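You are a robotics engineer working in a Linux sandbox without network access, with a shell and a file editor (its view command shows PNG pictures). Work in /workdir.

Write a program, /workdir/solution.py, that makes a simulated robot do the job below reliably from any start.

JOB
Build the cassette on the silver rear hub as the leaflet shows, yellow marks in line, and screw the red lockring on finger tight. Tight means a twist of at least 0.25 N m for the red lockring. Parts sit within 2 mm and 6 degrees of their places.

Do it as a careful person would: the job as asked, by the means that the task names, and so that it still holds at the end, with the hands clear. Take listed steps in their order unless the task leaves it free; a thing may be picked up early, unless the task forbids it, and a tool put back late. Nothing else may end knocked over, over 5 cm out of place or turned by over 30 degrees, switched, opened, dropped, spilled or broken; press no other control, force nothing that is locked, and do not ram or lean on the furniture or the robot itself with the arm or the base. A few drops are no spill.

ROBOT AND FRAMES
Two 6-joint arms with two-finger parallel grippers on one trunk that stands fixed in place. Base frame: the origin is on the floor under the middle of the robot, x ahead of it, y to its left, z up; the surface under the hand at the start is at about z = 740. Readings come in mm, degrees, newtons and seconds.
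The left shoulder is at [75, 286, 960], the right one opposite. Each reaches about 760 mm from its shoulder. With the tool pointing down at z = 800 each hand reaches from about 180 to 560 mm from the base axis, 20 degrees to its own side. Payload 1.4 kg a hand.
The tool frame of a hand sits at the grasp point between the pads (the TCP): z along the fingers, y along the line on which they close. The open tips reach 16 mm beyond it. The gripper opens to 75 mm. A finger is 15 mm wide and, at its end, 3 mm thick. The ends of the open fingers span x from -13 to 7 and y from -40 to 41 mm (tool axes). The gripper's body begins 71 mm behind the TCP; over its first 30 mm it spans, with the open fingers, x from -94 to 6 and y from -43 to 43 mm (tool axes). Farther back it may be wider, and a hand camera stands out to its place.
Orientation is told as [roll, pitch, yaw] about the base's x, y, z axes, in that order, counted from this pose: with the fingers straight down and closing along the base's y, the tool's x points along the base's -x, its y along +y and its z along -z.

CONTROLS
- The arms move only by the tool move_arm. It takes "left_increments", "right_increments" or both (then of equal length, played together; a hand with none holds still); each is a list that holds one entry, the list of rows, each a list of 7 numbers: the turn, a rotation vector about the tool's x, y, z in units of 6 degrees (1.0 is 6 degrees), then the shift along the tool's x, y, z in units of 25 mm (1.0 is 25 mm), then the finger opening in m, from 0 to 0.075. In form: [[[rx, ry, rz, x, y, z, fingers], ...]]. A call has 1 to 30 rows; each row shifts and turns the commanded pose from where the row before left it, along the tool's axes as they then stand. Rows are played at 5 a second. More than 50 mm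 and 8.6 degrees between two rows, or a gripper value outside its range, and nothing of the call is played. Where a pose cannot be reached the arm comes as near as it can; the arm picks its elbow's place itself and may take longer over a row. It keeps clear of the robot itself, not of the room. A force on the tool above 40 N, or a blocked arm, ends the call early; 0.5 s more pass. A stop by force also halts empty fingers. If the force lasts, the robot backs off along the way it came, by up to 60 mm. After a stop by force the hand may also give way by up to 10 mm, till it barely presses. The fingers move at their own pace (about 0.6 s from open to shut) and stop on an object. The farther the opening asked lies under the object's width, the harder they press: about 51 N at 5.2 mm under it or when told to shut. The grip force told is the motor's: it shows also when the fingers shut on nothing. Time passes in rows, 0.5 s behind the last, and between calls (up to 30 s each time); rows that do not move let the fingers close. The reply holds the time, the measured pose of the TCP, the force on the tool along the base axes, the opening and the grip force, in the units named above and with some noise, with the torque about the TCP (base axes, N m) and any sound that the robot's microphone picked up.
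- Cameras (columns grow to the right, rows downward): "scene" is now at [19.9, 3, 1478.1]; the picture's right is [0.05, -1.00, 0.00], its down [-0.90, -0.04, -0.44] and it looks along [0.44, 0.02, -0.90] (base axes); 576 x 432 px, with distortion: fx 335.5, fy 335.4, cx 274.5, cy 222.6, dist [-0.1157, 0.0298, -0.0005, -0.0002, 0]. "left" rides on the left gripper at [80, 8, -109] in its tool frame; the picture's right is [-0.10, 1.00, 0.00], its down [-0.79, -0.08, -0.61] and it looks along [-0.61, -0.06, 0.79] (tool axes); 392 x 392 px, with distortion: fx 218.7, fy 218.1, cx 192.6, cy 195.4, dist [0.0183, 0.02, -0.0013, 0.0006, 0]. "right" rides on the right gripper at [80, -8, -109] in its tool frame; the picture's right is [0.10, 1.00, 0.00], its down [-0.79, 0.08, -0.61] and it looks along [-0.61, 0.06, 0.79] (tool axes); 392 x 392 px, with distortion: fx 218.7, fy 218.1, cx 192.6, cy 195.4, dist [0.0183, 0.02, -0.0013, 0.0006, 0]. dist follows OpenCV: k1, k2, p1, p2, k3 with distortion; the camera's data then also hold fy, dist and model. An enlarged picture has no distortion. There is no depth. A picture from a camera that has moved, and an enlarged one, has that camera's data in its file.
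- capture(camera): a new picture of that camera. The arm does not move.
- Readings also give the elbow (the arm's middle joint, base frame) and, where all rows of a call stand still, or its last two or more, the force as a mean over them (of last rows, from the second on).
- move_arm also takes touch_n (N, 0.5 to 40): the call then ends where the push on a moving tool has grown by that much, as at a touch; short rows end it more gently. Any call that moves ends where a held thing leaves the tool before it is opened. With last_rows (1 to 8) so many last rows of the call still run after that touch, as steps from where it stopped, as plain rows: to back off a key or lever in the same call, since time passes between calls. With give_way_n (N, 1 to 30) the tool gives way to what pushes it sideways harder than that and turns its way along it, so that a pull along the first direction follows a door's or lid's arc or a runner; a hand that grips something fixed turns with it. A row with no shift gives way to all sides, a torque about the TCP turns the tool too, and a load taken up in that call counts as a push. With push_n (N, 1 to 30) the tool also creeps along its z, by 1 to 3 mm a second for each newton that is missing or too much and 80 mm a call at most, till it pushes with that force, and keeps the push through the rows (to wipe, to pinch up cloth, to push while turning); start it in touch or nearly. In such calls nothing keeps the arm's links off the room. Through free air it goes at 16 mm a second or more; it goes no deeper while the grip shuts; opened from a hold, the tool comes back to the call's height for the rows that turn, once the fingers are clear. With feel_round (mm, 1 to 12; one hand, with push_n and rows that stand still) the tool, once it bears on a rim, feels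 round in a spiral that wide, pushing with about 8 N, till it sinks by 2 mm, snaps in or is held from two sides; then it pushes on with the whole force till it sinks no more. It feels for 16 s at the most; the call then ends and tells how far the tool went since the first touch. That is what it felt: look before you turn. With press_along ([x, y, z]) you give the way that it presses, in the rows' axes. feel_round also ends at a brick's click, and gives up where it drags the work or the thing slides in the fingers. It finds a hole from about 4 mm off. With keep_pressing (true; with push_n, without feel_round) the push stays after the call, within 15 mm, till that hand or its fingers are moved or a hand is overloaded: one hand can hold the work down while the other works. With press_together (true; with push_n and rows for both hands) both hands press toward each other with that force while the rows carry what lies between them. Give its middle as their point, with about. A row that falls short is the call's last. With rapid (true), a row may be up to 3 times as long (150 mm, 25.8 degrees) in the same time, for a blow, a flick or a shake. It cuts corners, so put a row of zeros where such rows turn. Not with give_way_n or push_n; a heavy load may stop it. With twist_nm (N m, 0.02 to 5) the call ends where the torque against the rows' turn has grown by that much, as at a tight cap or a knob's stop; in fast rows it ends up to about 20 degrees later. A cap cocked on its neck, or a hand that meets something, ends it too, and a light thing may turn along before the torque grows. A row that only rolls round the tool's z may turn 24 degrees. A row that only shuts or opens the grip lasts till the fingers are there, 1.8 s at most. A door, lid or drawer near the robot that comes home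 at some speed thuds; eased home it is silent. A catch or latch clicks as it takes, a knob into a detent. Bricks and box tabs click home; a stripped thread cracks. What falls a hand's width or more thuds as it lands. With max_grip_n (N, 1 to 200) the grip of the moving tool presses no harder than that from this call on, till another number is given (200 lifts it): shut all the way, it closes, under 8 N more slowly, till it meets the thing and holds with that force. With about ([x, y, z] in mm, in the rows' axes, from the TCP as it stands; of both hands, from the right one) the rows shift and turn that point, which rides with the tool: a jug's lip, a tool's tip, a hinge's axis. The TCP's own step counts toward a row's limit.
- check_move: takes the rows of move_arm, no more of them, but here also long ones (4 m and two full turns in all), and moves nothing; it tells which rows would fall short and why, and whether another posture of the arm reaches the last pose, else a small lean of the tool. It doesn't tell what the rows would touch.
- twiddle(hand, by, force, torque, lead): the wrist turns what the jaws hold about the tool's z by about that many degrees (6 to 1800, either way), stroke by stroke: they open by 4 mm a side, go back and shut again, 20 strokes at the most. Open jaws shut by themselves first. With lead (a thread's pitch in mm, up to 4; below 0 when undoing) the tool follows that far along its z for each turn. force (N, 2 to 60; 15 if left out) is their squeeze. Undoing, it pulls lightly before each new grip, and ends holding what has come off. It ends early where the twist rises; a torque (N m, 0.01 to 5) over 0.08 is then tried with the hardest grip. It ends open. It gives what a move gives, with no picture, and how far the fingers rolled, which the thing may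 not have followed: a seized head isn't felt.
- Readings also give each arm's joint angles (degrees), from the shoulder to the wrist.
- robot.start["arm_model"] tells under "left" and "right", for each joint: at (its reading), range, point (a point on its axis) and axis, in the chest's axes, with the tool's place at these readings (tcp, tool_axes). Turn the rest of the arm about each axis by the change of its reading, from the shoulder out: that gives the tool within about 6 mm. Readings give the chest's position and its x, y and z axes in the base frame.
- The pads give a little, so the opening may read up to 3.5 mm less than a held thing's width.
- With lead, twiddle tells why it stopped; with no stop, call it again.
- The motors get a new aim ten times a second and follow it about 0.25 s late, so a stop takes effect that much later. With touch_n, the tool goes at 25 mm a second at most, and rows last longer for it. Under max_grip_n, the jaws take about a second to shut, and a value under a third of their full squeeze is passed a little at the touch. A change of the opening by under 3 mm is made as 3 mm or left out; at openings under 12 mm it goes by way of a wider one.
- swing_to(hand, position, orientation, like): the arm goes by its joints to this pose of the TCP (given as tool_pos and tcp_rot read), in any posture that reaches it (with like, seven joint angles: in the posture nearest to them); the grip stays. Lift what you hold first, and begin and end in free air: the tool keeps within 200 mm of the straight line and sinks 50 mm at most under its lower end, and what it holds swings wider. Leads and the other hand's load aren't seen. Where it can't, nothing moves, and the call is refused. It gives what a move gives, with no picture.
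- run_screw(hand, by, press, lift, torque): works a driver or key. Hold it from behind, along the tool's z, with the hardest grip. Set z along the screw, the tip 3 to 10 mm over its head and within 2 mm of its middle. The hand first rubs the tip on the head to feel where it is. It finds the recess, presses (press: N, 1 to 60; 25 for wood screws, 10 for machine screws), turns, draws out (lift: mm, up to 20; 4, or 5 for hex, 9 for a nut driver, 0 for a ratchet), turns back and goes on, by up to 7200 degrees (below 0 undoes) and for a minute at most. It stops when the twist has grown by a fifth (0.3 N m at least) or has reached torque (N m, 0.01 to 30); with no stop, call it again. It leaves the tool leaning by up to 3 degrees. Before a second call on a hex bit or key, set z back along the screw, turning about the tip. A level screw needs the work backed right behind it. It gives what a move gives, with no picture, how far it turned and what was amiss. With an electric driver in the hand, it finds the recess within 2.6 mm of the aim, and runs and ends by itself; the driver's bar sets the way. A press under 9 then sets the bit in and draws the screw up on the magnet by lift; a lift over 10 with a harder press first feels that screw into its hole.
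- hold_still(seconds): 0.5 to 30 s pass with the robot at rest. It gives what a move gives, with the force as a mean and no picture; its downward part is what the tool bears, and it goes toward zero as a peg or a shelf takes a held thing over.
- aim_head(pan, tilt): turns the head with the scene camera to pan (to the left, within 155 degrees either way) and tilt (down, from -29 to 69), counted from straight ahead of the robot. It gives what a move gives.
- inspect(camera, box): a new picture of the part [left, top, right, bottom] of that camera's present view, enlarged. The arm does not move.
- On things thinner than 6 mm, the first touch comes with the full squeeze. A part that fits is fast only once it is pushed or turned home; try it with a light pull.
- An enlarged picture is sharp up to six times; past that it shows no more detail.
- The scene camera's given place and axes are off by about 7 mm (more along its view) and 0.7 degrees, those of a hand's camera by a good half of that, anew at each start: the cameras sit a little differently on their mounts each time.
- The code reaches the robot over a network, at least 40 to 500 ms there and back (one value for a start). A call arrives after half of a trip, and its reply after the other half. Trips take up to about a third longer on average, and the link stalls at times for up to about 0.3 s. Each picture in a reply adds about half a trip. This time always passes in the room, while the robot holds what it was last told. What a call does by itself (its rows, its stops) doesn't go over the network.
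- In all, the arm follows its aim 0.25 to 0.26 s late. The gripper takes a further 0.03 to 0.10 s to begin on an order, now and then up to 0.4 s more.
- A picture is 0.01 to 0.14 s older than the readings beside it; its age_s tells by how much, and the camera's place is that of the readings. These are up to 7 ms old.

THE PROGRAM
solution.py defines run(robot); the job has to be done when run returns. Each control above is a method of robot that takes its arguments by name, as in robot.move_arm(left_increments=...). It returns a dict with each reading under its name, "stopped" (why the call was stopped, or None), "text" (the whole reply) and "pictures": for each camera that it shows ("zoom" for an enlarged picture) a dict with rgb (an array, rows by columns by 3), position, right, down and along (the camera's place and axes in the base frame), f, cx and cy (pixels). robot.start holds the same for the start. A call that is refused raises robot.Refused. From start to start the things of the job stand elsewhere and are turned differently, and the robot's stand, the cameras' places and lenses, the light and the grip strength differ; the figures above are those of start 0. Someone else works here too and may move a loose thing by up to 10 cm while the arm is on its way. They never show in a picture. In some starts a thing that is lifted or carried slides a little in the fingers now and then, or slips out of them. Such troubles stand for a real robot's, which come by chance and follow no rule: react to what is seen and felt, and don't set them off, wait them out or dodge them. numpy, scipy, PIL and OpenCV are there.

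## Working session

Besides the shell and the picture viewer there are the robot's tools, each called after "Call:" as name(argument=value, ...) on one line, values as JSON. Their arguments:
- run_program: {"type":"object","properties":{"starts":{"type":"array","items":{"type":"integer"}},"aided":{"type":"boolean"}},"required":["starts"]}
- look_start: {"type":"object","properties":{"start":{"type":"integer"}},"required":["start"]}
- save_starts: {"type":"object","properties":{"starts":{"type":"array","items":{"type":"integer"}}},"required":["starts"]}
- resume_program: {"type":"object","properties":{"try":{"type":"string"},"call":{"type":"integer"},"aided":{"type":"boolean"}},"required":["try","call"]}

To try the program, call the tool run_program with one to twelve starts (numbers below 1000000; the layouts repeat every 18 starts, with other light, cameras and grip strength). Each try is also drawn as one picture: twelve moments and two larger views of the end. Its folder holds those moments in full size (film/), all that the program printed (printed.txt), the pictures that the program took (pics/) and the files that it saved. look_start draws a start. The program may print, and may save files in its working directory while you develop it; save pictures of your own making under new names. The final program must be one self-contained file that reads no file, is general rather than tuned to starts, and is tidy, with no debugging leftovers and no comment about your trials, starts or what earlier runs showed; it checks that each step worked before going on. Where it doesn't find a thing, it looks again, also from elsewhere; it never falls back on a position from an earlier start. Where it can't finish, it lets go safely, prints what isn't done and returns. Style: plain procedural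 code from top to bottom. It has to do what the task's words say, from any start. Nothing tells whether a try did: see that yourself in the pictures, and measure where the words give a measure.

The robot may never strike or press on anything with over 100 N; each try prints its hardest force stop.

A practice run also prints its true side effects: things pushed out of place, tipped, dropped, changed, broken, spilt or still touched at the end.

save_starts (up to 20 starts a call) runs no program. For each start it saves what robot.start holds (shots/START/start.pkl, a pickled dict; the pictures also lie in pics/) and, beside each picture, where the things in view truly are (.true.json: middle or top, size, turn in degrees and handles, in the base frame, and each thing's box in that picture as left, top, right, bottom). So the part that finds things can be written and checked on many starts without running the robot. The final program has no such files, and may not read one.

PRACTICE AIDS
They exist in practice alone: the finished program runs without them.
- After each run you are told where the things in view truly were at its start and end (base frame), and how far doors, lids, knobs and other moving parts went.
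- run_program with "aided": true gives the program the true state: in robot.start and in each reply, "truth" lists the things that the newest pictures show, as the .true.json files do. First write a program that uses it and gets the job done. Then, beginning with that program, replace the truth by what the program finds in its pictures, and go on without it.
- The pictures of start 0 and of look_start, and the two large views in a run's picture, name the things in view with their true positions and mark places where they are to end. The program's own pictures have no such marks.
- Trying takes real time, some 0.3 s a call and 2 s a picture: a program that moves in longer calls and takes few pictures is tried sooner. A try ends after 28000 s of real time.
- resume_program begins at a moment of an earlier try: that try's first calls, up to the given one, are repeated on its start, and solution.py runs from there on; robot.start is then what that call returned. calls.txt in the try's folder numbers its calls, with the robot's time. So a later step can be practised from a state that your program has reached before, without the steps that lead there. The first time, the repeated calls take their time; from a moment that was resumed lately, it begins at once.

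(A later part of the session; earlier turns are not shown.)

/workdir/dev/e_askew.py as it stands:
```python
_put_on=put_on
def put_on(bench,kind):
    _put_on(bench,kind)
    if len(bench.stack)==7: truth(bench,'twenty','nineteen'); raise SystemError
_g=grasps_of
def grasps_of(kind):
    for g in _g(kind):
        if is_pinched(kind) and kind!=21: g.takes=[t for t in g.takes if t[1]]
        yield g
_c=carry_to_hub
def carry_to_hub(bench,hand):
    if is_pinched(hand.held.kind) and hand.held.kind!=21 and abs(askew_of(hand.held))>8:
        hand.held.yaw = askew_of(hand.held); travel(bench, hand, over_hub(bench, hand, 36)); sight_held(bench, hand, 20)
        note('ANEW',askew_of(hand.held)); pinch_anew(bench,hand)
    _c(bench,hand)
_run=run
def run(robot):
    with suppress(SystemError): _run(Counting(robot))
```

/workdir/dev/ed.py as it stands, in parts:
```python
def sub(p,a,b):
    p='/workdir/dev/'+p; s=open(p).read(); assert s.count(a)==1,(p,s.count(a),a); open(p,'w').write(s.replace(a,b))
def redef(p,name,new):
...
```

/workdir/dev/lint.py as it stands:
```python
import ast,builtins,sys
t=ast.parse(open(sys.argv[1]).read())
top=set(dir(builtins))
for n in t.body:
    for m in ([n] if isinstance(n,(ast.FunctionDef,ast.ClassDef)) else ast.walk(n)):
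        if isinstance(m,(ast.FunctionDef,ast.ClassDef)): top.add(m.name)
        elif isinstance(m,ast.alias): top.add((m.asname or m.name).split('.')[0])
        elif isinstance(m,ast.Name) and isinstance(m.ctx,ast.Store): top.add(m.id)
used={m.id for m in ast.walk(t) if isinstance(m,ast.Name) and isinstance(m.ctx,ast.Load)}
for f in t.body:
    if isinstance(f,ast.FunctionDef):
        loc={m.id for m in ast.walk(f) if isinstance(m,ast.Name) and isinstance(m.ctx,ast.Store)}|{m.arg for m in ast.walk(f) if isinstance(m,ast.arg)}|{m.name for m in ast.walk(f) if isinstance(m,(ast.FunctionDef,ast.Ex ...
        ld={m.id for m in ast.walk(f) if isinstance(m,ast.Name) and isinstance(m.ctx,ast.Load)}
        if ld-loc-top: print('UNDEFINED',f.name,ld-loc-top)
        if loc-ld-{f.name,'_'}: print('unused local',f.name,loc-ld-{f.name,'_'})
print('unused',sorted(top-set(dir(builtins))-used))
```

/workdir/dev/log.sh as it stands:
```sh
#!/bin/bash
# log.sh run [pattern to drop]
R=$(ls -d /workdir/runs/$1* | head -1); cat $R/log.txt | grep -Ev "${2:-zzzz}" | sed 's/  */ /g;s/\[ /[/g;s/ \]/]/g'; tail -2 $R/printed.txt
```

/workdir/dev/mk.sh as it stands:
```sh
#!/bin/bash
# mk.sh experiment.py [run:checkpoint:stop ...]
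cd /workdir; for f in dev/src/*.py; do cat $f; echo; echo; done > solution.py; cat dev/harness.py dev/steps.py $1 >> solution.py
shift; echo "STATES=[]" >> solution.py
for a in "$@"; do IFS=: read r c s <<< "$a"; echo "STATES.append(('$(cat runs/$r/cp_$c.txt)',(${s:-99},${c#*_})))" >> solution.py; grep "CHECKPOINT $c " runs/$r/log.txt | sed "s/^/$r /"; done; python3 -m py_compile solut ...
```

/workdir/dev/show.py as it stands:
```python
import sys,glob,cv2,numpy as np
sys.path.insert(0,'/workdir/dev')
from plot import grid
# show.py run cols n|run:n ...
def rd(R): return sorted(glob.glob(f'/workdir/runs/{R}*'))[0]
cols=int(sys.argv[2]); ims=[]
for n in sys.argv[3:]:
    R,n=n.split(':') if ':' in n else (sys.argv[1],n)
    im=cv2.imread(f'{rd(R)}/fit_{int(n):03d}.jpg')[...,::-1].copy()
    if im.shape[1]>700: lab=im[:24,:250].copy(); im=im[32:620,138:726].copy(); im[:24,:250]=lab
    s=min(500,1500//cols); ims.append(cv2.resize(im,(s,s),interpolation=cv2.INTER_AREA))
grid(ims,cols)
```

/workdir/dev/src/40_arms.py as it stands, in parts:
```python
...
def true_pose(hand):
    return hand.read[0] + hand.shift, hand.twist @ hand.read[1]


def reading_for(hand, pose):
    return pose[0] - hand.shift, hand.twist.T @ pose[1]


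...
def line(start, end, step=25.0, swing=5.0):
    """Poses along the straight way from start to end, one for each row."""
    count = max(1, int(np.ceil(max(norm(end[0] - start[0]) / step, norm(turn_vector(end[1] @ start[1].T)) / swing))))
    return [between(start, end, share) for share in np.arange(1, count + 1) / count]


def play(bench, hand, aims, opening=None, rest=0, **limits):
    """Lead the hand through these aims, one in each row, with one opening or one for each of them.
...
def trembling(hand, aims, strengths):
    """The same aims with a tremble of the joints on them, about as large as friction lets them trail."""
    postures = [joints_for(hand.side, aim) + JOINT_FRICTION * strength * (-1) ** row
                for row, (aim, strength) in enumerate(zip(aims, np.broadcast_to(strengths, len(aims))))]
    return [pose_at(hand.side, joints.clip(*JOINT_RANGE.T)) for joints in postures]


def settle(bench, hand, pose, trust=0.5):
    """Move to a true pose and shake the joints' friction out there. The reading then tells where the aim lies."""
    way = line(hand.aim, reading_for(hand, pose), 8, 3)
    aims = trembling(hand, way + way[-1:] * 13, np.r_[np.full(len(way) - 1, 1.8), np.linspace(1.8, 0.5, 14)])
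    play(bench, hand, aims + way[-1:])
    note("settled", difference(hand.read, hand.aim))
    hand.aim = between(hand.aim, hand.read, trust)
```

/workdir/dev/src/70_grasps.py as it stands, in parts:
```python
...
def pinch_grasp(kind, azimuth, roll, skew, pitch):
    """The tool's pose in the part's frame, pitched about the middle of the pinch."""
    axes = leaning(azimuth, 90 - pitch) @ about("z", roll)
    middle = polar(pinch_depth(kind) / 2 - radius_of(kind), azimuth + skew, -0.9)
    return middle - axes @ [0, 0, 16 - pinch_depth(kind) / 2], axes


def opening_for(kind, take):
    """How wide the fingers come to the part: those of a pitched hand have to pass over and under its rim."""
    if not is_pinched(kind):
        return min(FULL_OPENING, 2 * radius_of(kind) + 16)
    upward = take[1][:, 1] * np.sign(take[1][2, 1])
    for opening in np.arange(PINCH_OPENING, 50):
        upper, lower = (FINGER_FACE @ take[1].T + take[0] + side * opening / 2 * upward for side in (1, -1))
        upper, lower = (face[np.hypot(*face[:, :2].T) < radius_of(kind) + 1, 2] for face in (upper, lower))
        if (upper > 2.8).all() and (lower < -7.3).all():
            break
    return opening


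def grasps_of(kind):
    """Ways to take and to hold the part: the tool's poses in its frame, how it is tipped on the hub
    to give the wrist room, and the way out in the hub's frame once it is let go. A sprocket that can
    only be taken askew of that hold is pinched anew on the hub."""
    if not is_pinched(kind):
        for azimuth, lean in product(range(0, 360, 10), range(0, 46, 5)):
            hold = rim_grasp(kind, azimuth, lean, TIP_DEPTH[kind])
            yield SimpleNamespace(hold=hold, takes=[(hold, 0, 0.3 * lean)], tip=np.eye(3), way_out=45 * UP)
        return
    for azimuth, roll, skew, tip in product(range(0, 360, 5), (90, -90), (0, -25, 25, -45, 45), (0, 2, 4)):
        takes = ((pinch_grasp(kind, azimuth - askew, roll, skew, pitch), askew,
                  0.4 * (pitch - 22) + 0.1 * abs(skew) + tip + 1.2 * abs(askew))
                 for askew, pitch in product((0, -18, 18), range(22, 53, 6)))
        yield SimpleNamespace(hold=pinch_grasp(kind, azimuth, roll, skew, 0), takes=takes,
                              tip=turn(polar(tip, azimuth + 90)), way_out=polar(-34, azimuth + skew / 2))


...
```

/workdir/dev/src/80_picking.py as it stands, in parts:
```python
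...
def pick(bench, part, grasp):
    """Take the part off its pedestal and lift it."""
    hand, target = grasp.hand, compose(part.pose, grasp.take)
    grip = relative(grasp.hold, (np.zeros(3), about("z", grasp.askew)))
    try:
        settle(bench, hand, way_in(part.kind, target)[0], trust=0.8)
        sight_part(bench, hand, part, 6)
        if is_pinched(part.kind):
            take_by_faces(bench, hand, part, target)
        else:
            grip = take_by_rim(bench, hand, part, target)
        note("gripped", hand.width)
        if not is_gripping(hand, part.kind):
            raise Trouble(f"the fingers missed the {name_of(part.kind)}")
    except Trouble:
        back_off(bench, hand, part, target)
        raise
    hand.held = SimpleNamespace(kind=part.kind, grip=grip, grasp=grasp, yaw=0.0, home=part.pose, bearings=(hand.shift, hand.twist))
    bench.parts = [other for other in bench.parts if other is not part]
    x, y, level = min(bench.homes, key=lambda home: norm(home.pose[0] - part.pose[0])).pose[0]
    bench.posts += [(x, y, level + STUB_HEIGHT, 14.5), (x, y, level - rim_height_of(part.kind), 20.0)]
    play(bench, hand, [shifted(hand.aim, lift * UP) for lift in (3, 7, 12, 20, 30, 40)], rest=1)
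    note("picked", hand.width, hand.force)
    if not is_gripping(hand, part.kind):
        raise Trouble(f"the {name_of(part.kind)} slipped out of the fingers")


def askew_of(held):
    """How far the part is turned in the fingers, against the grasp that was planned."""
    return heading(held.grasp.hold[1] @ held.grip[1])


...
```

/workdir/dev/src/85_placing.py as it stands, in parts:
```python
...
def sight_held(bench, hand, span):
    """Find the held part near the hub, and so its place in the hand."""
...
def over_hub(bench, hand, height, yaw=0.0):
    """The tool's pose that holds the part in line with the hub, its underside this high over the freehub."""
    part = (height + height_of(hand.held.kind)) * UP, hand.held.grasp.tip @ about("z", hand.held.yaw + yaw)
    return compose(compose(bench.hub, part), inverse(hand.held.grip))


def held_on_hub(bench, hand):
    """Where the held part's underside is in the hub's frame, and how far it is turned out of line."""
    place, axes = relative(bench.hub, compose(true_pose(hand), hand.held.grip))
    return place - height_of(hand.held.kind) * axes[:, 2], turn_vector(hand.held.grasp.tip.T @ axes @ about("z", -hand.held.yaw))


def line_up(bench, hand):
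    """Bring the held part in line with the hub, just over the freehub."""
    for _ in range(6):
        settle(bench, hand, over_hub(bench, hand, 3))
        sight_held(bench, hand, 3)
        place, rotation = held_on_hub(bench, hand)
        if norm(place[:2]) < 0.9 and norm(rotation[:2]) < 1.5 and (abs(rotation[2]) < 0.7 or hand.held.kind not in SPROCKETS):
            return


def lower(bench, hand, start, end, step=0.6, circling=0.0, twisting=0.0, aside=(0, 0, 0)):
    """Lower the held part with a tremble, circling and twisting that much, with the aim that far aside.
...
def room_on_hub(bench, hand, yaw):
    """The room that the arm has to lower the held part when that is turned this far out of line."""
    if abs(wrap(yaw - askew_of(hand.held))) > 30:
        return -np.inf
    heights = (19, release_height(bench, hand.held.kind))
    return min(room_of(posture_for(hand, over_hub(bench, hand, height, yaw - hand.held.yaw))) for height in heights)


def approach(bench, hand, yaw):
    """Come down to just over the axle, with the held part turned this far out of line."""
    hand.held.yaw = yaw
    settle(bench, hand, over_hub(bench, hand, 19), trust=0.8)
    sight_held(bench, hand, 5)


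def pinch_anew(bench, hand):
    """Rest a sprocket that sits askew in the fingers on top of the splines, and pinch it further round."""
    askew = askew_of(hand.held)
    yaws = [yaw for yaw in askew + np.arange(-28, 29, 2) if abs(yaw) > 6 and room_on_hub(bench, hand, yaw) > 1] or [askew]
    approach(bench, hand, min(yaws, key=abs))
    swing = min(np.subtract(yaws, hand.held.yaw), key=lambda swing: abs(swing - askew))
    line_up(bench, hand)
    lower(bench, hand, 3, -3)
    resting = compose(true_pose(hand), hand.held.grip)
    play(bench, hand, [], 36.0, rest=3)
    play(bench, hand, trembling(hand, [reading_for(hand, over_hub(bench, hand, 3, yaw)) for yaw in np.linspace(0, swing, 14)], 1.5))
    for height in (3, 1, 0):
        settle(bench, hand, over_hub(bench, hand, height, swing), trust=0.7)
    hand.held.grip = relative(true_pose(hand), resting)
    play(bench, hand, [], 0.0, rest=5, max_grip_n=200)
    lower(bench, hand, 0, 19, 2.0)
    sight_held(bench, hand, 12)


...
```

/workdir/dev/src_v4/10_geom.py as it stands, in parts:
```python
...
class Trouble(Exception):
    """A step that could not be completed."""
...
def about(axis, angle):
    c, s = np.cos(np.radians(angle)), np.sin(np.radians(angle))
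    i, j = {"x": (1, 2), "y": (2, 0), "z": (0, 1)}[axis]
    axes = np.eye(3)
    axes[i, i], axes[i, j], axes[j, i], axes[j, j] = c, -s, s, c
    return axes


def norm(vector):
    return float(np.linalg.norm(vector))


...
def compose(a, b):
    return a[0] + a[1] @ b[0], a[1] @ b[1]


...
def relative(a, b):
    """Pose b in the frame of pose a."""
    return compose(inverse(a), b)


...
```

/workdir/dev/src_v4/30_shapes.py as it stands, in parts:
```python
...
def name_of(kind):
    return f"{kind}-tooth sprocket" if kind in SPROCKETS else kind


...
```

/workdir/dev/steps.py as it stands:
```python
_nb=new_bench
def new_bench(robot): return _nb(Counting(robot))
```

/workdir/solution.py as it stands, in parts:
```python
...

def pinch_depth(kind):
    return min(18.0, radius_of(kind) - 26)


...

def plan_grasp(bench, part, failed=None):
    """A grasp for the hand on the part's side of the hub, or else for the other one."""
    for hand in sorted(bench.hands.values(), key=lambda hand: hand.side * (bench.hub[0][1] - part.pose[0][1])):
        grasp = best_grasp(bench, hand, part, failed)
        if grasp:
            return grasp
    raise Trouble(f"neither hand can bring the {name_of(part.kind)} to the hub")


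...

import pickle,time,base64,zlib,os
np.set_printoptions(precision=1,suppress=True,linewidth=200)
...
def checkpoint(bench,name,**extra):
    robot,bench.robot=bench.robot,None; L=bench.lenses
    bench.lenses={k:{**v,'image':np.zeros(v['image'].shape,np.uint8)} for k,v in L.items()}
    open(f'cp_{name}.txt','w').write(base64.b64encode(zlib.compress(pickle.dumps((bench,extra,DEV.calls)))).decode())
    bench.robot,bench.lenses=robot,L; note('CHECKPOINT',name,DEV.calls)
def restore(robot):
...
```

```bash
cd /workdir; python3 dev/show.py 047_start95 3 122 123 126 127 128 129; dev/log.sh 047_start95 | grep -m1 -A16 TROUBLE | grep twenty-one | cut -c1-200
```

```text
[534 563s] TRUTH {'name': 'twenty-one-tooth sprocket', 'centre': [440.0, -7.0, 878.0], 'yaw': -74.0, 'tilt': 32, 'foot_top_z': [844.0, 912.0]}
```

View /workdir/pics/a.png

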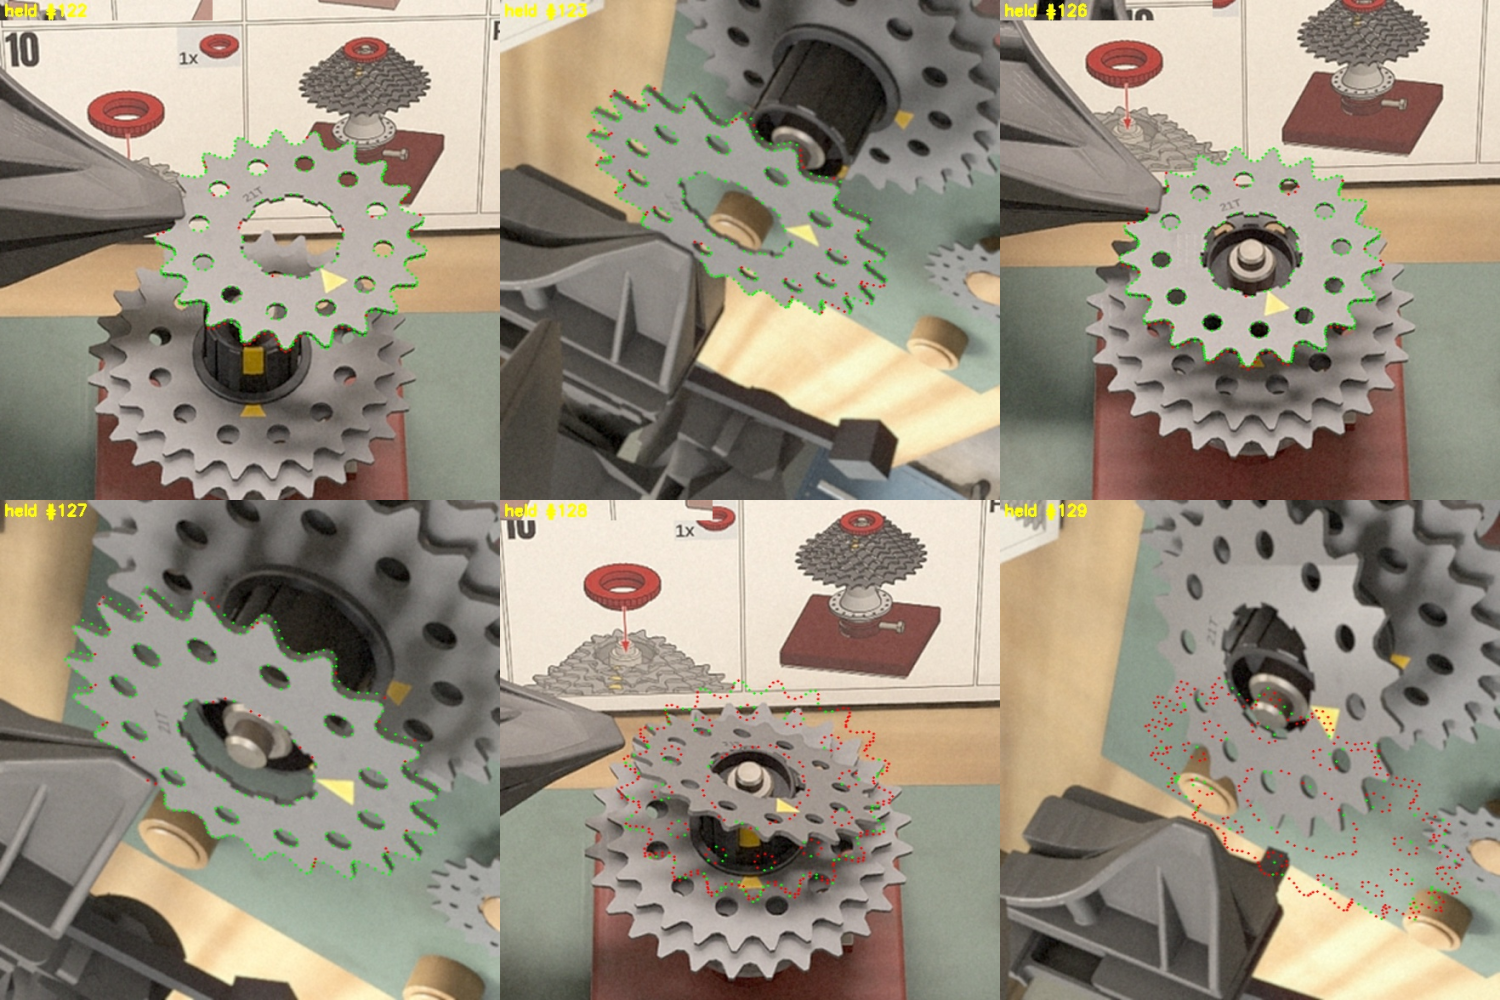

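```bash
cd /workdir; cat > dev/t28.py <<'E'
import glob,re,numpy as np
def vecs(l): return [np.array(v.split(),float) for v in re.findall(r'\[([-\d. e+]+)\]',l[l.index(']')+1:])]
for R in sorted(glob.glob('runs/034*')+glob.glob('runs/035*')+glob.glob('runs/04[257]*')):
    out=[];kind=None
    for l in open(R+'/log.txt'):
        w=l.split()
        if len(w)<3: continue
        if w[2]=='PART': kind=w[3]; first=True
        if w[2]=='held':
            d=vecs(l)[0]; r=abs(d[5]) if kind not in('spacer','lockring') else 0; t=np.hypot(d[3],d[4])
            if first and kind in('28','24','21','19'):
                if r>4 or t>5: out.append(f'{kind}f:{d[5]:.0f}/{t:.0f}/{np.linalg.norm(d[:2]):.0f}')
            elif r>2.5 or t>3 or np.linalg.norm(d[:3])>(4 if kind not in('28','24','21','19') else 7): out.append(f'{kind}{"f"*first}:{d[5]:.0f}/{t:.0f}/{np.linalg.norm(d[:3]):.0f}')
            first=False
        if 'left the tool' in l and w[2]=='TROUBLE': out.append(kind+'OUT')
    if out: print(R[5:8]+R[14:],' '.join(out),end=' || ')
E
python3 dev/t28.py
```

```text
03441 21f:5/1/7 spacerf:-0/5/1 || 03447 spacerf:-0/4/1 17OUT || 03548 spacerf:0/6/3 spacerf:0/4/2 || 03549 21f:5/1/6 spacerf:0/4/2 || 03550 spacer:-0/3/1 || 03552 lockringOUT || 03553 24f:5/2/8 21f:-84/7/3 spacerf:-0/5/3 spacerf:0/4/2 lockringOUT || 03554 spacerf:0/3/3 || 03559 24f:-7/1/7 spacerf:0/5/3 || 03567 21f:16/0/9 || 04261 spacerf:0/3/3 || 04266 28OUT || 04272 spacerf:0/3/3 || 04274 21f:4/1/5 || 04275 spacerf:0/3/1 || 04285 21f:7/0/7 || 04577 spacerf:-0/3/2 || 04580 spacerf:0/3/1 lockringf:0/4/1 || 04582 17OUT || 04587 21f:8/1/4 || 047103 24:-5/1/6 || 047105 spacerf:0/4/4 || 04792 spacerf:0/5/2 || 04794 28OUT || 04795 21f:17/1/15 21:0/3/21 || 
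```

```bash
cd /workdir; cat > dev/t29.py <<'E'
import glob,re,os,sys,pickle,zlib,base64,numpy as np
def vecs(l): return [np.array(v.split(),float) for v in re.findall(r'\[([-\d. e+]+)\]',l[l.index(']')+1:])]
rows=[]
for R in sorted(glob.glob('runs/04[257]*'))[int(sys.argv[1])::2]:
    src=open(R+'/solution.py').read(); G={}; exec(src[:src.index('import pickle,time')],G); G['note']=lambda *a:None
    kind=None
    for l in open(R+'/log.txt'):
        w=l.split()
        if len(w)<3: continue
        if w[2]=='CHECKPOINT': cp=w[3]
        if w[2]=='PART': kind=w[3]; first=True
        if w[2]=='gripped': wd=float(w[3])
        if w[2]=='held' and first:
            first=False
            if kind in('28','24','21','19') and cp.endswith('_0') and cp!='0_0' and (R[5:8]!='047' or kind=='21'):
                b=pickle.loads(zlib.decompress(base64.b64decode(open(f'{R}/cp_{cp}.txt').read())))[0]
                g=G['plan_grasp'](b,[p for p in b.parts if p.kind==int(kind)][0]); z=g.hold[1][:,2]
                mid=g.hold[0]+z*(16-G['pinch_depth'](int(kind))/2); skew=G['wrap'](G['bearing'](-mid)-G['bearing'](z))
                print(kind,round(skew*np.sign(g.hold[1][2,1])),round(np.degrees(np.arcsin(-g.take[1][2,2]))),round(np.sign(g.hold[1][2,1])),vecs(l)[0][5],wd,R[5:8]+R[14:],flush=True)
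E
export OMP_NUM_THREADS=1 OPENBLAS_NUM_THREADS=1; python3 dev/t29.py 0 > /tmp/a0 & python3 dev/t29.py 1 > /tmp/a1; wait; cat /tmp/a0 /tmp/a1 | python3 -c "
import sys,collections
D=collections.defaultdict(list)
for l in sys.stdin:
    w=l.split(); D[(int(w[1]),int(w[2]),int(w[3]))].append(f'{w[0]}:{float(w[4]):.0f}/{w[5]}')
for k in sorted(D): print(k,' '.join(D[k]))"
```

```text
(-45, 40, -1) 24:3/1.6
(-25, 34, -1) 24:-0/1.1 24:-0/1.2
(-25, 40, -1) 24:1/1.2 24:1/1.3
(0, 22, -1) 21:-2/1.3 21:-1/1.0 21:-1/1.3 19:-2/1.0 21:-2/1.3 21:0/1.0 19:1/1.0 21:-2/0.8 21:-1/1.0 21:-1/1.3 19:-1/0.9 19:-0/1.0 21:-2/1.4
(0, 28, -1) 21:1/1.1 21:0/1.2 21:-1/0.9
(0, 34, -1) 21:2/0.8 24:2/1.1
(0, 40, -1) 19:0/1.0 24:-2/1.1 24:-2/1.1 24:-0/1.0 19:2/1.2 24:1/1.2 19:2/1.3 19:1/1.1
(0, 40, 1) 24:2/1.1 24:1/1.0 24:-1/1.3 24:1/1.3 24:1/1.2 24:2/1.0 24:2/1.1 24:3/1.0
(25, 22, -1) 19:-1/1.0 19:-1/1.2 21:-2/1.2 19:-0/1.1 19:-0/1.1 19:1/1.0 21:-3/1.2 21:-3/1.2 19:-2/1.0 19:-0/0.8
(25, 28, -1) 21:-2/1.3
(25, 40, -1) 19:2/1.2
(25, 40, 1) 24:0/1.2
(25, 46, -1) 21:8/1.1
(45, 22, -1) 21:-1/1.2 19:-1/0.9 19:-0/0.8 21:-0/1.2 19:-1/1.0 19:-1/1.0 21:0/1.1 19:0/1.1 21:0/1.2 19:-1/1.0
(45, 28, -1) 21:-2/1.3
(45, 34, -1) 21:17/0.8
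(45, 34, 1) 24:3/1.1
(45, 52, -1) 21:4/1.5 21:-1/1.6 21:7/0.9
```

```bash
cd /workdir; for s in 92 105 90 95 94 103; do dev/log.sh 047_start$s | grep -A7 "lower -3" | grep -E "lower -3|held" | sed 's/^\[[0-9]* [0-9]*s\] //' | paste - - | cut -c1-130; done
```

```text
lower -3 [-0.1 0.8 -1.4] [0.3 0.3 0.1] [-0.3 -0.5 -0.7]	held #21 0.77 [-0.3 -0.6 -2.3 0.4 0.2 -0.1]
lower -3 [-0.6 1.4 0.4] [0.2 0.4 0.1] [0.9 0.4 -1.6]	held #91 0.92 [1.4 -0.2 -0.2 0.3 0.4 -0.3]
lower -3 [-0.1 0.4 -0.] [0. 0.4 -0.3] [1.1 -0.5 0.9]	held #167 0.92 [-0.8 -1.8 3.7 0.3 0.1 -0.9]
lower -3 [-2.6 1. 0.7] [0.2 0.3 0.] [1. -1. -0.5]	held #224 0.90 [1.2 -1.2 0.8 0.7 0.5 2.]
lower -3 [-0.4 -0.1 -0.] [0.4 0.5 0.1] [0.2 1.5 -0.7]	held #22 0.77 [-0.5 -0.2 -4.2 -0.5 0.4 -0.]
lower -3 [-0.4 1. 0.3] [0.3 0.1 -0.2] [0.2 -0.1 -0.1]	held #75 0.91 [-0.4 -0.3 -2. 0.1 0.1 0.]
lower -3 [-0.4 -0.4 0.9] [0.4 0.5 -0.1] [-0.3 0.6 -0.3]	held #201 0.83 [1.9 -2. 2.9 0.3 0.3 0.3]
lower -3 [-0.5 0.2 -0.6] [0.3 0.6 0.2] [1.1 -0.5 -0.7]	held #21 0.84 [0. -0.7 -4. 0.7 0.2 0.2]
lower -3 [0. 0.3 0.8] [0.1 0.7 -0.1] [-0.8 0.4 -0.3]	held #77 0.85 [-0.4 -0.7 -5.3 0.6 0.5 0.3]
lower -3 [-1.1 0.1 0.3] [0.1 -0.1 0.1] [-0.9 -0.1 0.7]	held #127 0.91 [1.7 -1.8 2.7 0.5 0. 1.1]
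lower -3 [-2. 0.9 -0.1] [0.1 0.6 0.2] [0.1 -0.2 -0.6]	held #177 0.82 [0.5 -1.5 4.4 0.5 0.4 -0.5]
lower -3 [-0.3 0.2 -0.8] [0.1 0.4 -0.1] [-0.6 0.9 -0.2]	held #23 0.88 [0.9 0.6 -3.9 0.1 0. 0.6]
lower -3 [-0.8 1.1 -0.3] [0.1 0.3 -0.1] [-0.6 -1.1 0.3]	held #78 0.88 [0.3 -0.1 -6.3 0. 0.1 0.]
lower -3 [-1.3 0.7 0.7] [0. 0. 0.1] [-0.8 0. -0.3]	held #129 0.22 [-19.3 -1.7 9. 0.1 2.6 0.2]
lower -3 [-0.1 0.1 -0.1] [0.1 0.5 -0.1] [-1.1 -0.6 -0.9]	held #23 0.84 [-0. -2.5 3.5 0.6 0.3 0.1]
lower -3 [-0.7 0.5 -0.7] [0. 0.4 -0.] [-0.5 -0.6 0.3]	held #22 0.76 [0.9 -2. -0.6 -0.2 0.7 1.8]
lower -3 [-1.2 0.3 1.2] [0.2 0.8 -0.] [0.1 -0.1 0.2]	held #76 0.88 [5.2 1.2 -2.4 -0.4 0.9 -4.9]
lower -3 [1. -0. 0.8] [0.3 0.5 -0.6] [-0.6 -1.1 1.9]	held #177 0.76 [1.7 -0.8 1.9 0.7 0.4 -0.3]
```

```bash
cd /workdir/dev; python3 - <<'E'
from ed import *
sub('src/70_grasps.py','''        takes = ((pinch_grasp(kind, azimuth - askew, roll, skew, pitch), askew,
                  0.4 * (pitch - 22) + 0.1 * abs(skew) + tip + 1.2 * abs(askew))
''','''        steepness_cost = 0.4 + 0.025 * max(skew * np.sign(roll), 0)
        takes = ((pinch_grasp(kind, azimuth - askew, roll, skew, pitch), askew,
                  steepness_cost * (pitch - 22) + 0.1 * abs(skew) + tip + 1.2 * abs(askew))
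''')
sub('src/70_grasps.py','''def opening_for(''','''def askew_grip(grasp, askew):
    """A part's pose in the hand when it is turned this far against the grasp's hold."""
    return relative(grasp.hold, (np.zeros(3), about("z", askew)))


def opening_for(''')
sub('src/80_picking.py','''    hand, target = grasp.hand, compose(part.pose, grasp.take)
    grip = relative(grasp.hold, (np.zeros(3), about("z", grasp.askew)))
''','''    hand, target, grip = grasp.hand, compose(part.pose, grasp.take), askew_grip(grasp, grasp.askew)
''')
redef('src/85_placing.py','pinch_anew','''
def rest_on_splines(bench, hand):
    """Set the held sprocket, which is turned out of line, on the ends of the splines and round the freehub's rim."""
    for _ in range(4):
        line_up(bench, hand)
        aside = -lower(bench, hand, 3, -4) * [1, 1, 0]
        lower(bench, hand, -4, -4, circling=1.0, aside=aside)
        sight_held(bench, hand, 3)
        place, _ = held_on_hub(bench, hand)
        if norm(place[:2]) < 1.0 and place[2] < 0.4:
            return
    raise Trouble(f"the {name_of(hand.held.kind)} doesn't rest safely on the hub")


def pinch_anew(bench, hand):
    """Rest a sprocket that sits askew in the fingers on the hub, and pinch it further round."""
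    held, askew = hand.held, askew_of(hand.held)
    yaws = [yaw for yaw in askew + np.arange(-28, 29, 2) if abs(yaw) > 6 and room_on_hub(bench, hand, yaw) > 2] or [askew]
    approach(bench, hand, min(yaws, key=abs))
    rest_on_splines(bench, hand)
    resting = compose(true_pose(hand), held.grip)
    play(bench, hand, [], 36.0, rest=3)
    for askew in np.linspace(0, held.yaw, 8):
        held.grip = askew_grip(held.grasp, askew)
        if room_on_hub(bench, hand, held.yaw) > 2:
            break
    play(bench, hand, trembling(hand, line(hand.aim, reading_for(hand, over_hub(bench, hand, 3)), 2, 2), 1.5))
    for height in (3, 1, 0):
        settle(bench, hand, over_hub(bench, hand, height), trust=0.7)
    held.grip = relative(true_pose(hand), resting)
    play(bench, hand, [], 0.0, rest=5, max_grip_n=200)
    lower(bench, hand, 0, 19, 2.0)
    sight_held(bench, hand, 12)
''')
E
cd ..; export OMP_NUM_THREADS=1 OPENBLAS_NUM_THREADS=1; (timeout 560 python3 dev/mc.py "range(0,22)" > /tmp/mc1.txt 2>&1 &); timeout 560 python3 dev/mc.py "range(22,44)" > /tmp/mc2.txt 2>&1; sleep 25; cat /tmp/mc1.txt /tmp/mc2.txt | sed 's/ [0-9]*\/[a-z0-9]*:tier2//g' | grep : | cut -c1-200
```

```text
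0 (435, -5) start48 11 5/21:room6,tier2
2 (435, -55) start50 12 5/21:askew18,r-3
8 (535, -5) start59 16 3/24:tier3 4/spacer:tier5
11 (435, -5) start62 13 5/21:askew18,r-1
13 (435, -55) start69 15 5/21:askew18,r-79
21 (435, 95) start78 12 7/19:room5
22 (435, -5) start79 11 5/21:room6,askew18,r-1
24 (435, -55) start82 12 5/21:askew18,r6
33 (435, -5) start50 12 5/21:askew18,r-1
35 (435, -55) start52 16 5/21:askew18,r-3
43 (435, 95) start63 12 7/19:room6,p52
```

```bash
cd /workdir; dev/mk.sh dev/e_askew.py; python3 dev/lint.py solution.py | grep -v "^unused"
```

```text
(no output)
```

Call:
run_program(starts=[95,108,110,113,123], aided=true)

```text
start 95: the program ran to its end; ended at 1295 s after 641 calls; force stops 0; side effects: none; picture: runs/048_start95/film.png
truly, at the start (base frame, mm): twenty-eight-tooth sprocket middle [450.0, 320.0, 770.0], turned -78.0 degrees; black spacer ring middle [275.0, -130.0, 772.0], turned -90.0 degrees; twenty-four-tooth sprocket middle [455.0, 165.0, 770.0], turned -105.0 degrees; black spacer ring middle [275.0, -205.0, 772.0], turned -90.0 degrees; twenty-one-tooth sprocket middle [290.0, 330.0, 770.0], turned -70.0 degrees; black spacer ring middle [275.0, -280.0, 772.0], turned -90.0 degrees; nineteen-tooth sprocket middle [305.0, 205.0, 770.0], turned -98.0 degrees; black spacer ring middle [360.0, -130.0, 772.0], turned -90.0 degrees; seventeen-tooth sprocket middle [465.0, -145.0, 770.0], turned -76.0 degrees; black spacer ring middle [360.0, -205.0, 772.0], turned -90.0 degrees; fifteen-tooth sprocket middle [290.0, 95.0, 770.0], turned -108.0 degrees; black spacer ring middle [360.0, -280.0, 772.0], turned -90.0 degrees; thirteen-tooth sprocket middle [470.0, -340.0, 770.0], turned -81.0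 degrees; eleven-tooth sprocket middle [470.0, -248.0, 771.0], turned -102.0 degrees; red lockring middle [325.0, -355.0, 766.0], turned -90.0 degrees; cassette job board middle [375.0, -5.0, 756.0], turned -90.0 degrees
truly, at the end (base frame, mm): twenty-eight-tooth sprocket middle [435.0, -4.0, 848.0], turned -90.0 degrees; black spacer ring middle [435.0, -5.0, 855.0], turned -89.0 degrees; twenty-four-tooth sprocket middle [435.0, -5.0, 853.0], turned -89.0 degrees; black spacer ring middle [275.0, -205.0, 772.0], turned -90.0 degrees; twenty-one-tooth sprocket middle [435.0, -4.0, 857.0], turned -90.0 degrees; black spacer ring middle [275.0, -280.0, 772.0], turned -90.0 degrees; nineteen-tooth sprocket middle [435.0, -4.0, 862.0], turned -90.0 degrees; black spacer ring middle [435.0, -5.0, 850.0], turned -90.0 degrees; seventeen-tooth sprocket middle [465.0, -145.0, 770.0], turned -76.0 degrees; black spacer ring middle [435.0, -4.0, 860.0], turned -89.0 degrees; fifteen-tooth sprocket middle [290.0, 95.0, 770.0], turned -108.0 degrees; black spacer ring middle [360.0, -280.0, 772.0], turned -90.0 degrees; thirteen-tooth sprocket middle [470.0, -340.0, 770.0], turned -81.0 degrees; eleven-tooth sprocket middle [470.0, -248.0, 771.0], turned -102.0 degrees; red lockring middle [325.0, -355.0, 766.0], turned -90.0 degrees; silver rear hub middle [435.0, -5.0, 819.0], turned -90.0 degrees
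Looking again, because the 21-tooth sprocket doesn't rest safely on the hub.
Looking again, because the 19-tooth sprocket doesn't rest safely on the hub.
Looking again, because the 19-tooth sprocket doesn't rest safely on the hub.

start 108: the program ran to its end; ended at 805 s after 425 calls; force stops 0; side effects: none; picture: runs/048_start108/film.png
truly, at the start (base frame, mm): twenty-eight-tooth sprocket middle [450.0, 320.0, 770.0], turned -78.0 degrees; black spacer ring middle [275.0, -130.0, 772.0], turned -90.0 degrees; twenty-four-tooth sprocket middle [455.0, 165.0, 770.0], turned -105.0 degrees; black spacer ring middle [275.0, -205.0, 772.0], turned -90.0 degrees; twenty-one-tooth sprocket middle [290.0, 330.0, 770.0], turned -70.0 degrees; black spacer ring middle [275.0, -280.0, 772.0], turned -90.0 degrees; nineteen-tooth sprocket middle [305.0, 205.0, 770.0], turned -98.0 degrees; black spacer ring middle [360.0, -130.0, 772.0], turned -90.0 degrees; seventeen-tooth sprocket middle [465.0, -145.0, 770.0], turned -76.0 degrees; black spacer ring middle [360.0, -205.0, 772.0], turned -90.0 degrees; fifteen-tooth sprocket middle [290.0, 95.0, 770.0], turned -108.0 degrees; black spacer ring middle [360.0, -280.0, 772.0], turned -90.0 degrees; thirteen-tooth sprocket middle [470.0, -340.0, 770.0], turned -81.0 degrees; eleven-tooth sprocket middle [470.0, -248.0, 771.0], turned -102.0 degrees; red lockring middle [325.0, -355.0, 766.0], turned -90.0 degrees; cassette job board middle [375.0, -5.0, 756.0], turned -90.0 degrees
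truly, at the end (base frame, mm): twenty-eight-tooth sprocket middle [435.0, -5.0, 848.0], turned -90.0 degrees; black spacer ring middle [435.0, -5.0, 855.0], turned -89.0 degrees; twenty-four-tooth sprocket middle [435.0, -5.0, 853.0], turned -89.0 degrees; black spacer ring middle [275.0, -205.0, 772.0], turned -90.0 degrees; twenty-one-tooth sprocket middle [435.0, -5.0, 857.0], turned -89.0 degrees; black spacer ring middle [275.0, -280.0, 772.0], turned -90.0 degrees; nineteen-tooth sprocket middle [435.0, -5.0, 862.0], turned -90.0 degrees; black spacer ring middle [435.0, -5.0, 850.0], turned -90.0 degrees; seventeen-tooth sprocket middle [465.0, -145.0, 770.0], turned -76.0 degrees; black spacer ring middle [435.0, -5.0, 860.0], turned -89.0 degrees; fifteen-tooth sprocket middle [290.0, 95.0, 770.0], turned -108.0 degrees; black spacer ring middle [360.0, -280.0, 772.0], turned -90.0 degrees; thirteen-tooth sprocket middle [470.0, -340.0, 770.0], turned -81.0 degrees; eleven-tooth sprocket middle [470.0, -248.0, 771.0], turned -102.0 degrees; red lockring middle [325.0, -355.0, 766.0], turned -90.0 degrees; silver rear hub middle [435.0, -5.0, 819.0], turned -90.0 degrees

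start 110: the program ran to its end; ended at 753 s after 375 calls; force stops 0; side effects: none; picture: runs/048_start110/film.png
truly, at the start (base frame, mm): twenty-eight-tooth sprocket middle [450.0, 270.0, 770.0], turned -78.0 degrees; black spacer ring middle [275.0, -180.0, 772.0], turned -90.0 degrees; twenty-four-tooth sprocket middle [455.0, 115.0, 770.0], turned -105.0 degrees; black spacer ring middle [275.0, -255.0, 772.0], turned -90.0 degrees; twenty-one-tooth sprocket middle [290.0, 280.0, 770.0], turned -70.0 degrees; black spacer ring middle [275.0, -330.0, 772.0], turned -90.0 degrees; nineteen-tooth sprocket middle [305.0, 155.0, 770.0], turned -98.0 degrees; black spacer ring middle [360.0, -180.0, 772.0], turned -90.0 degrees; seventeen-tooth sprocket middle [465.0, -195.0, 770.0], turned -76.0 degrees; black spacer ring middle [360.0, -255.0, 772.0], turned -90.0 degrees; fifteen-tooth sprocket middle [290.0, 45.0, 770.0], turned -108.0 degrees; black spacer ring middle [360.0, -330.0, 772.0], turned -90.0 degrees; thirteen-tooth sprocket middle [470.0, -390.0, 770.0], turned -81.0 degrees; eleven-tooth sprocket middle [470.0, -298.0, 771.0], turned -102.0 degrees; red lockring middle [325.0, -405.0, 766.0], turned -90.0 degrees; cassette job board middle [375.0, -55.0, 756.0], turned -90.0 degrees
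truly, at the end (base frame, mm): twenty-eight-tooth sprocket middle [435.0, -55.0, 848.0], turned -90.0 degrees; black spacer ring middle [435.0, -55.0, 855.0], turned -89.0 degrees; twenty-four-tooth sprocket middle [435.0, -55.0, 853.0], turned -90.0 degrees; black spacer ring middle [275.0, -255.0, 772.0], turned -90.0 degrees; twenty-one-tooth sprocket middle [435.0, -55.0, 857.0], turned -89.0 degrees; black spacer ring middle [275.0, -330.0, 772.0], turned -90.0 degrees; nineteen-tooth sprocket middle [435.0, -55.0, 862.0], turned -90.0 degrees; black spacer ring middle [435.0, -55.0, 850.0], turned -88.0 degrees; seventeen-tooth sprocket middle [465.0, -195.0, 770.0], turned -76.0 degrees; black spacer ring middle [435.0, -55.0, 860.0], turned -87.0 degrees; fifteen-tooth sprocket middle [290.0, 45.0, 770.0], turned -108.0 degrees; black spacer ring middle [360.0, -330.0, 772.0], turned -90.0 degrees; thirteen-tooth sprocket middle [470.0, -390.0, 770.0], turned -81.0 degrees; eleven-tooth sprocket middle [470.0, -298.0, 771.0], turned -102.0 degrees; red lockring middle [325.0, -405.0, 766.0], turned -90.0 degrees; silver rear hub middle [435.0, -55.0, 819.0], turned -90.0 degrees

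start 113: the program ran to its end; ended at 871 s after 461 calls; force stops 0; side effects: none; picture: runs/048_start113/film.png
truly, at the start (base frame, mm): twenty-eight-tooth sprocket middle [450.0, 320.0, 770.0], turned -78.0 degrees; black spacer ring middle [275.0, -130.0, 772.0], turned -90.0 degrees; twenty-four-tooth sprocket middle [455.0, 165.0, 770.0], turned -105.0 degrees; black spacer ring middle [275.0, -205.0, 772.0], turned -90.0 degrees; twenty-one-tooth sprocket middle [290.0, 330.0, 770.0], turned -70.0 degrees; black spacer ring middle [275.0, -280.0, 772.0], turned -90.0 degrees; nineteen-tooth sprocket middle [305.0, 205.0, 770.0], turned -98.0 degrees; black spacer ring middle [360.0, -130.0, 772.0], turned -90.0 degrees; seventeen-tooth sprocket middle [465.0, -145.0, 770.0], turned -76.0 degrees; black spacer ring middle [360.0, -205.0, 772.0], turned -90.0 degrees; fifteen-tooth sprocket middle [290.0, 95.0, 770.0], turned -108.0 degrees; black spacer ring middle [360.0, -280.0, 772.0], turned -90.0 degrees; thirteen-tooth sprocket middle [470.0, -340.0, 770.0], turned -81.0 degrees; eleven-tooth sprocket middle [470.0, -248.0, 771.0], turned -102.0 degrees; red lockring middle [325.0, -355.0, 766.0], turned -90.0 degrees; cassette job board middle [375.0, -5.0, 756.0], turned -90.0 degrees
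truly, at the end (base frame, mm): twenty-eight-tooth sprocket middle [435.0, -4.0, 848.0], turned -90.0 degrees; black spacer ring middle [435.0, -4.0, 855.0], turned -90.0 degrees; twenty-four-tooth sprocket middle [435.0, -5.0, 853.0], turned -90.0 degrees; black spacer ring middle [275.0, -205.0, 772.0], turned -90.0 degrees; twenty-one-tooth sprocket middle [435.0, -5.0, 857.0], turned -90.0 degrees; black spacer ring middle [275.0, -280.0, 772.0], turned -90.0 degrees; nineteen-tooth sprocket middle [435.0, -4.0, 862.0], turned -90.0 degrees; black spacer ring middle [435.0, -5.0, 850.0], turned -90.0 degrees; seventeen-tooth sprocket middle [465.0, -145.0, 770.0], turned -76.0 degrees; black spacer ring middle [435.0, -5.0, 860.0], turned -89.0 degrees; fifteen-tooth sprocket middle [290.0, 95.0, 770.0], turned -108.0 degrees; black spacer ring middle [360.0, -280.0, 772.0], turned -90.0 degrees; thirteen-tooth sprocket middle [470.0, -340.0, 770.0], turned -81.0 degrees; eleven-tooth sprocket middle [470.0, -248.0, 771.0], turned -102.0 degrees; red lockring middle [325.0, -355.0, 766.0], turned -90.0 degrees; silver rear hub middle [435.0, -5.0, 819.0], turned -90.0 degrees
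Looking again, because the 19-tooth sprocket doesn't rest safely on the hub.

start 123: the program ran to its end; ended at 1115 s after 588 calls; force stops 0; side effects: none; picture: runs/048_start123/film.png
truly, at the start (base frame, mm): twenty-eight-tooth sprocket middle [450.0, 270.0, 770.0], turned -78.0 degrees; black spacer ring middle [275.0, -180.0, 772.0], turned -90.0 degrees; twenty-four-tooth sprocket middle [455.0, 115.0, 770.0], turned -105.0 degrees; black spacer ring middle [275.0, -255.0, 772.0], turned -90.0 degrees; twenty-one-tooth sprocket middle [290.0, 280.0, 770.0], turned -70.0 degrees; black spacer ring middle [275.0, -330.0, 772.0], turned -90.0 degrees; nineteen-tooth sprocket middle [305.0, 155.0, 770.0], turned -98.0 degrees; black spacer ring middle [360.0, -180.0, 772.0], turned -90.0 degrees; seventeen-tooth sprocket middle [465.0, -195.0, 770.0], turned -76.0 degrees; black spacer ring middle [360.0, -255.0, 772.0], turned -90.0 degrees; fifteen-tooth sprocket middle [290.0, 45.0, 770.0], turned -108.0 degrees; black spacer ring middle [360.0, -330.0, 772.0], turned -90.0 degrees; thirteen-tooth sprocket middle [470.0, -390.0, 770.0], turned -81.0 degrees; eleven-tooth sprocket middle [470.0, -298.0, 771.0], turned -102.0 degrees; red lockring middle [325.0, -405.0, 766.0], turned -90.0 degrees; cassette job board middle [375.0, -55.0, 756.0], turned -90.0 degrees
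truly, at the end (base frame, mm): twenty-eight-tooth sprocket middle [435.0, -55.0, 848.0], turned -90.0 degrees; black spacer ring middle [435.0, -55.0, 855.0], turned -91.0 degrees; twenty-four-tooth sprocket middle [435.0, -55.0, 853.0], turned -90.0 degrees; black spacer ring middle [275.0, -255.0, 772.0], turned -90.0 degrees; twenty-one-tooth sprocket middle [435.0, -55.0, 857.0], turned -89.0 degrees; black spacer ring middle [275.0, -330.0, 772.0], turned -90.0 degrees; nineteen-tooth sprocket middle [435.0, -55.0, 862.0], turned -90.0 degrees; black spacer ring middle [435.0, -55.0, 850.0], turned -90.0 degrees; seventeen-tooth sprocket middle [465.0, -195.0, 770.0], turned -76.0 degrees; black spacer ring middle [435.0, -55.0, 860.0], turned -86.0 degrees; fifteen-tooth sprocket middle [290.0, 45.0, 770.0], turned -108.0 degrees; black spacer ring middle [360.0, -330.0, 772.0], turned -90.0 degrees; thirteen-tooth sprocket middle [470.0, -390.0, 770.0], turned -81.0 degrees; eleven-tooth sprocket middle [470.0, -298.0, 771.0], turned -102.0 degrees; red lockring middle [325.0, -405.0, 766.0], turned -90.0 degrees; silver rear hub middle [435.0, -55.0, 819.0], turned -90.0 degrees
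Looking again, because the 21-tooth sprocket doesn't rest safely on the hub.
Looking again, because the 19-tooth sprocket doesn't rest safely on the hub.
```

```bash
cd /workdir; for s in 95 108 110 113 123; do echo; echo == $s; dev/log.sh 048_start$s | awk '/PART/{printf "\n%s: ",$4} /lower -4/{n++; if(n%2==0) f=1} /on hub/{if(f){printf "%s %s %s ", $5,$6,$7; f=0}} /lower 19/{g=1} /held #/{if(g){printf " REGRIP %s %s %s y%s ", $6,$7,$8,$11; g=0}}' | grep -v "^spacer\|^$" | cut -c1-260; done
```

```text
== 95
28: [-0.6 1. -0.8] [-1.1 -0.5 0.3] [-0.6 0.5 -1.]  REGRIP [1.6 -2.1 6.2 y0.3] 
24: [0.6 0.6 0.3]  REGRIP [0.2 -0.3 -2. y0.3] 
21: [0.2 1.6 1.9] [-0.1 -0.8 1.8] [-2.1 -1.1 0.8] [-0.2 -0.6 0.8] [0.6 -0.1 -0.]  REGRIP [0.8 0.1 1. y-0.1] 
19: [0.4 0.6 0.7] [-2.3 -1.4 2.] [0.3 0.7 0.8] [0.7 1.2 0.4] [0.2 1.3 -0.5] [1. 0.4 0.2] [0. 1.2 -0.7] [-0.5 -1.3 0.7] [-0.1 0.7 0.1]  REGRIP [0.4 -1.1 -1.5 y-0.4] 

== 108
28: [-0.4 1. -0.7] [-0.6 0.8 -0.9] [-0.4 0.4 -0.7]  REGRIP [0.4 -2.6 3.3 y-0.1] 
24: [-0.4 0.1 0.6] [-1.1 0.7 0.4] [0.1 0.3 0.3]  REGRIP [-0. -0.5 0.4 y0.3] 
21: [-0. 0. -0.2]  REGRIP [-0.3 -1.7 2.1 y-0.2] 
19: [-0.4 -0.9 0.6] [0.4 0.5 -0.1]  REGRIP [-0.2 -0.6 -0.1 y-0.] 

== 110
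28: [-0.2 0.2 -0.6]  REGRIP [-0.3 -0.2 -4. y0.1] 
24: [-0.7 0.7 0.3]  REGRIP [0.3 -0.2 -4. y0.3] 
21: 
19: [0.2 0.7 0.3]  REGRIP [0.5 -0.3 -4. y0.3] 

== 113
28: [-0.4 0.8 -0.6]  REGRIP [0.5 0.3 -2.8 y0.1] 
24: [0.9 0.5 0.7] [0.1 0.8 0.1]  REGRIP [-1.2 -1.6 -7.4 y0.1] 
21: 
19: [0.3 1.1 -0.2] [0.2 1.1 -0.2] [0.3 1. -0.1] [0.4 1.3 -0.3] [-0.2 0.8 -0.1]  REGRIP [-0.3 -1.1 -2.6 y-0.3] 

== 123
28: [-0.5 0.3 -0.7]  REGRIP [1. -1. 4.4 y0.2] 
24: [0.3 0.1 0.2]  REGRIP [0.3 -0.5 -3.6 y0.1] 
21: [-0.9 0.3 0.8] [-2.4 0.3 0.7] [-0.6 0.1 0.4] [1.3 0.4 0.7] [-1.3 0.1 -0.1] [0.6 -1.1 0.1] [-0.5 0. -0.7]  REGRIP [-0.4 -0.4 -0.1 y-0.1] 
19: [-0.2 1.1 -0.3] [-0.7 0. 0.6] [-0. 1. -0.3] [-0.6 -0.3 0.9] [-0.7 1.1 -0.8] [0.6 0.3 0.4]  REGRIP [0.3 -0.7 -1.2 y0.6] 
```

```bash
cd /workdir/dev; python3 - <<'E'
from ed import *
sub('src/85_placing.py','''    for _ in range(4):
        line_up(bench, hand)
        aside''','''    for _ in range(6):
        line_up(bench, hand)
        aside''')
sub('src/85_placing.py','if norm(place[:2]) < 1.0 and place[2] < 0.4:','if norm(place[:2]) < 1.3 and place[2] < 0.8:')
E
cd ..; rm -rf dev/src_v5; cp -r dev/src dev/src_v5; dev/mk.sh dev/e_drop.py
```

```text
(no output)
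```

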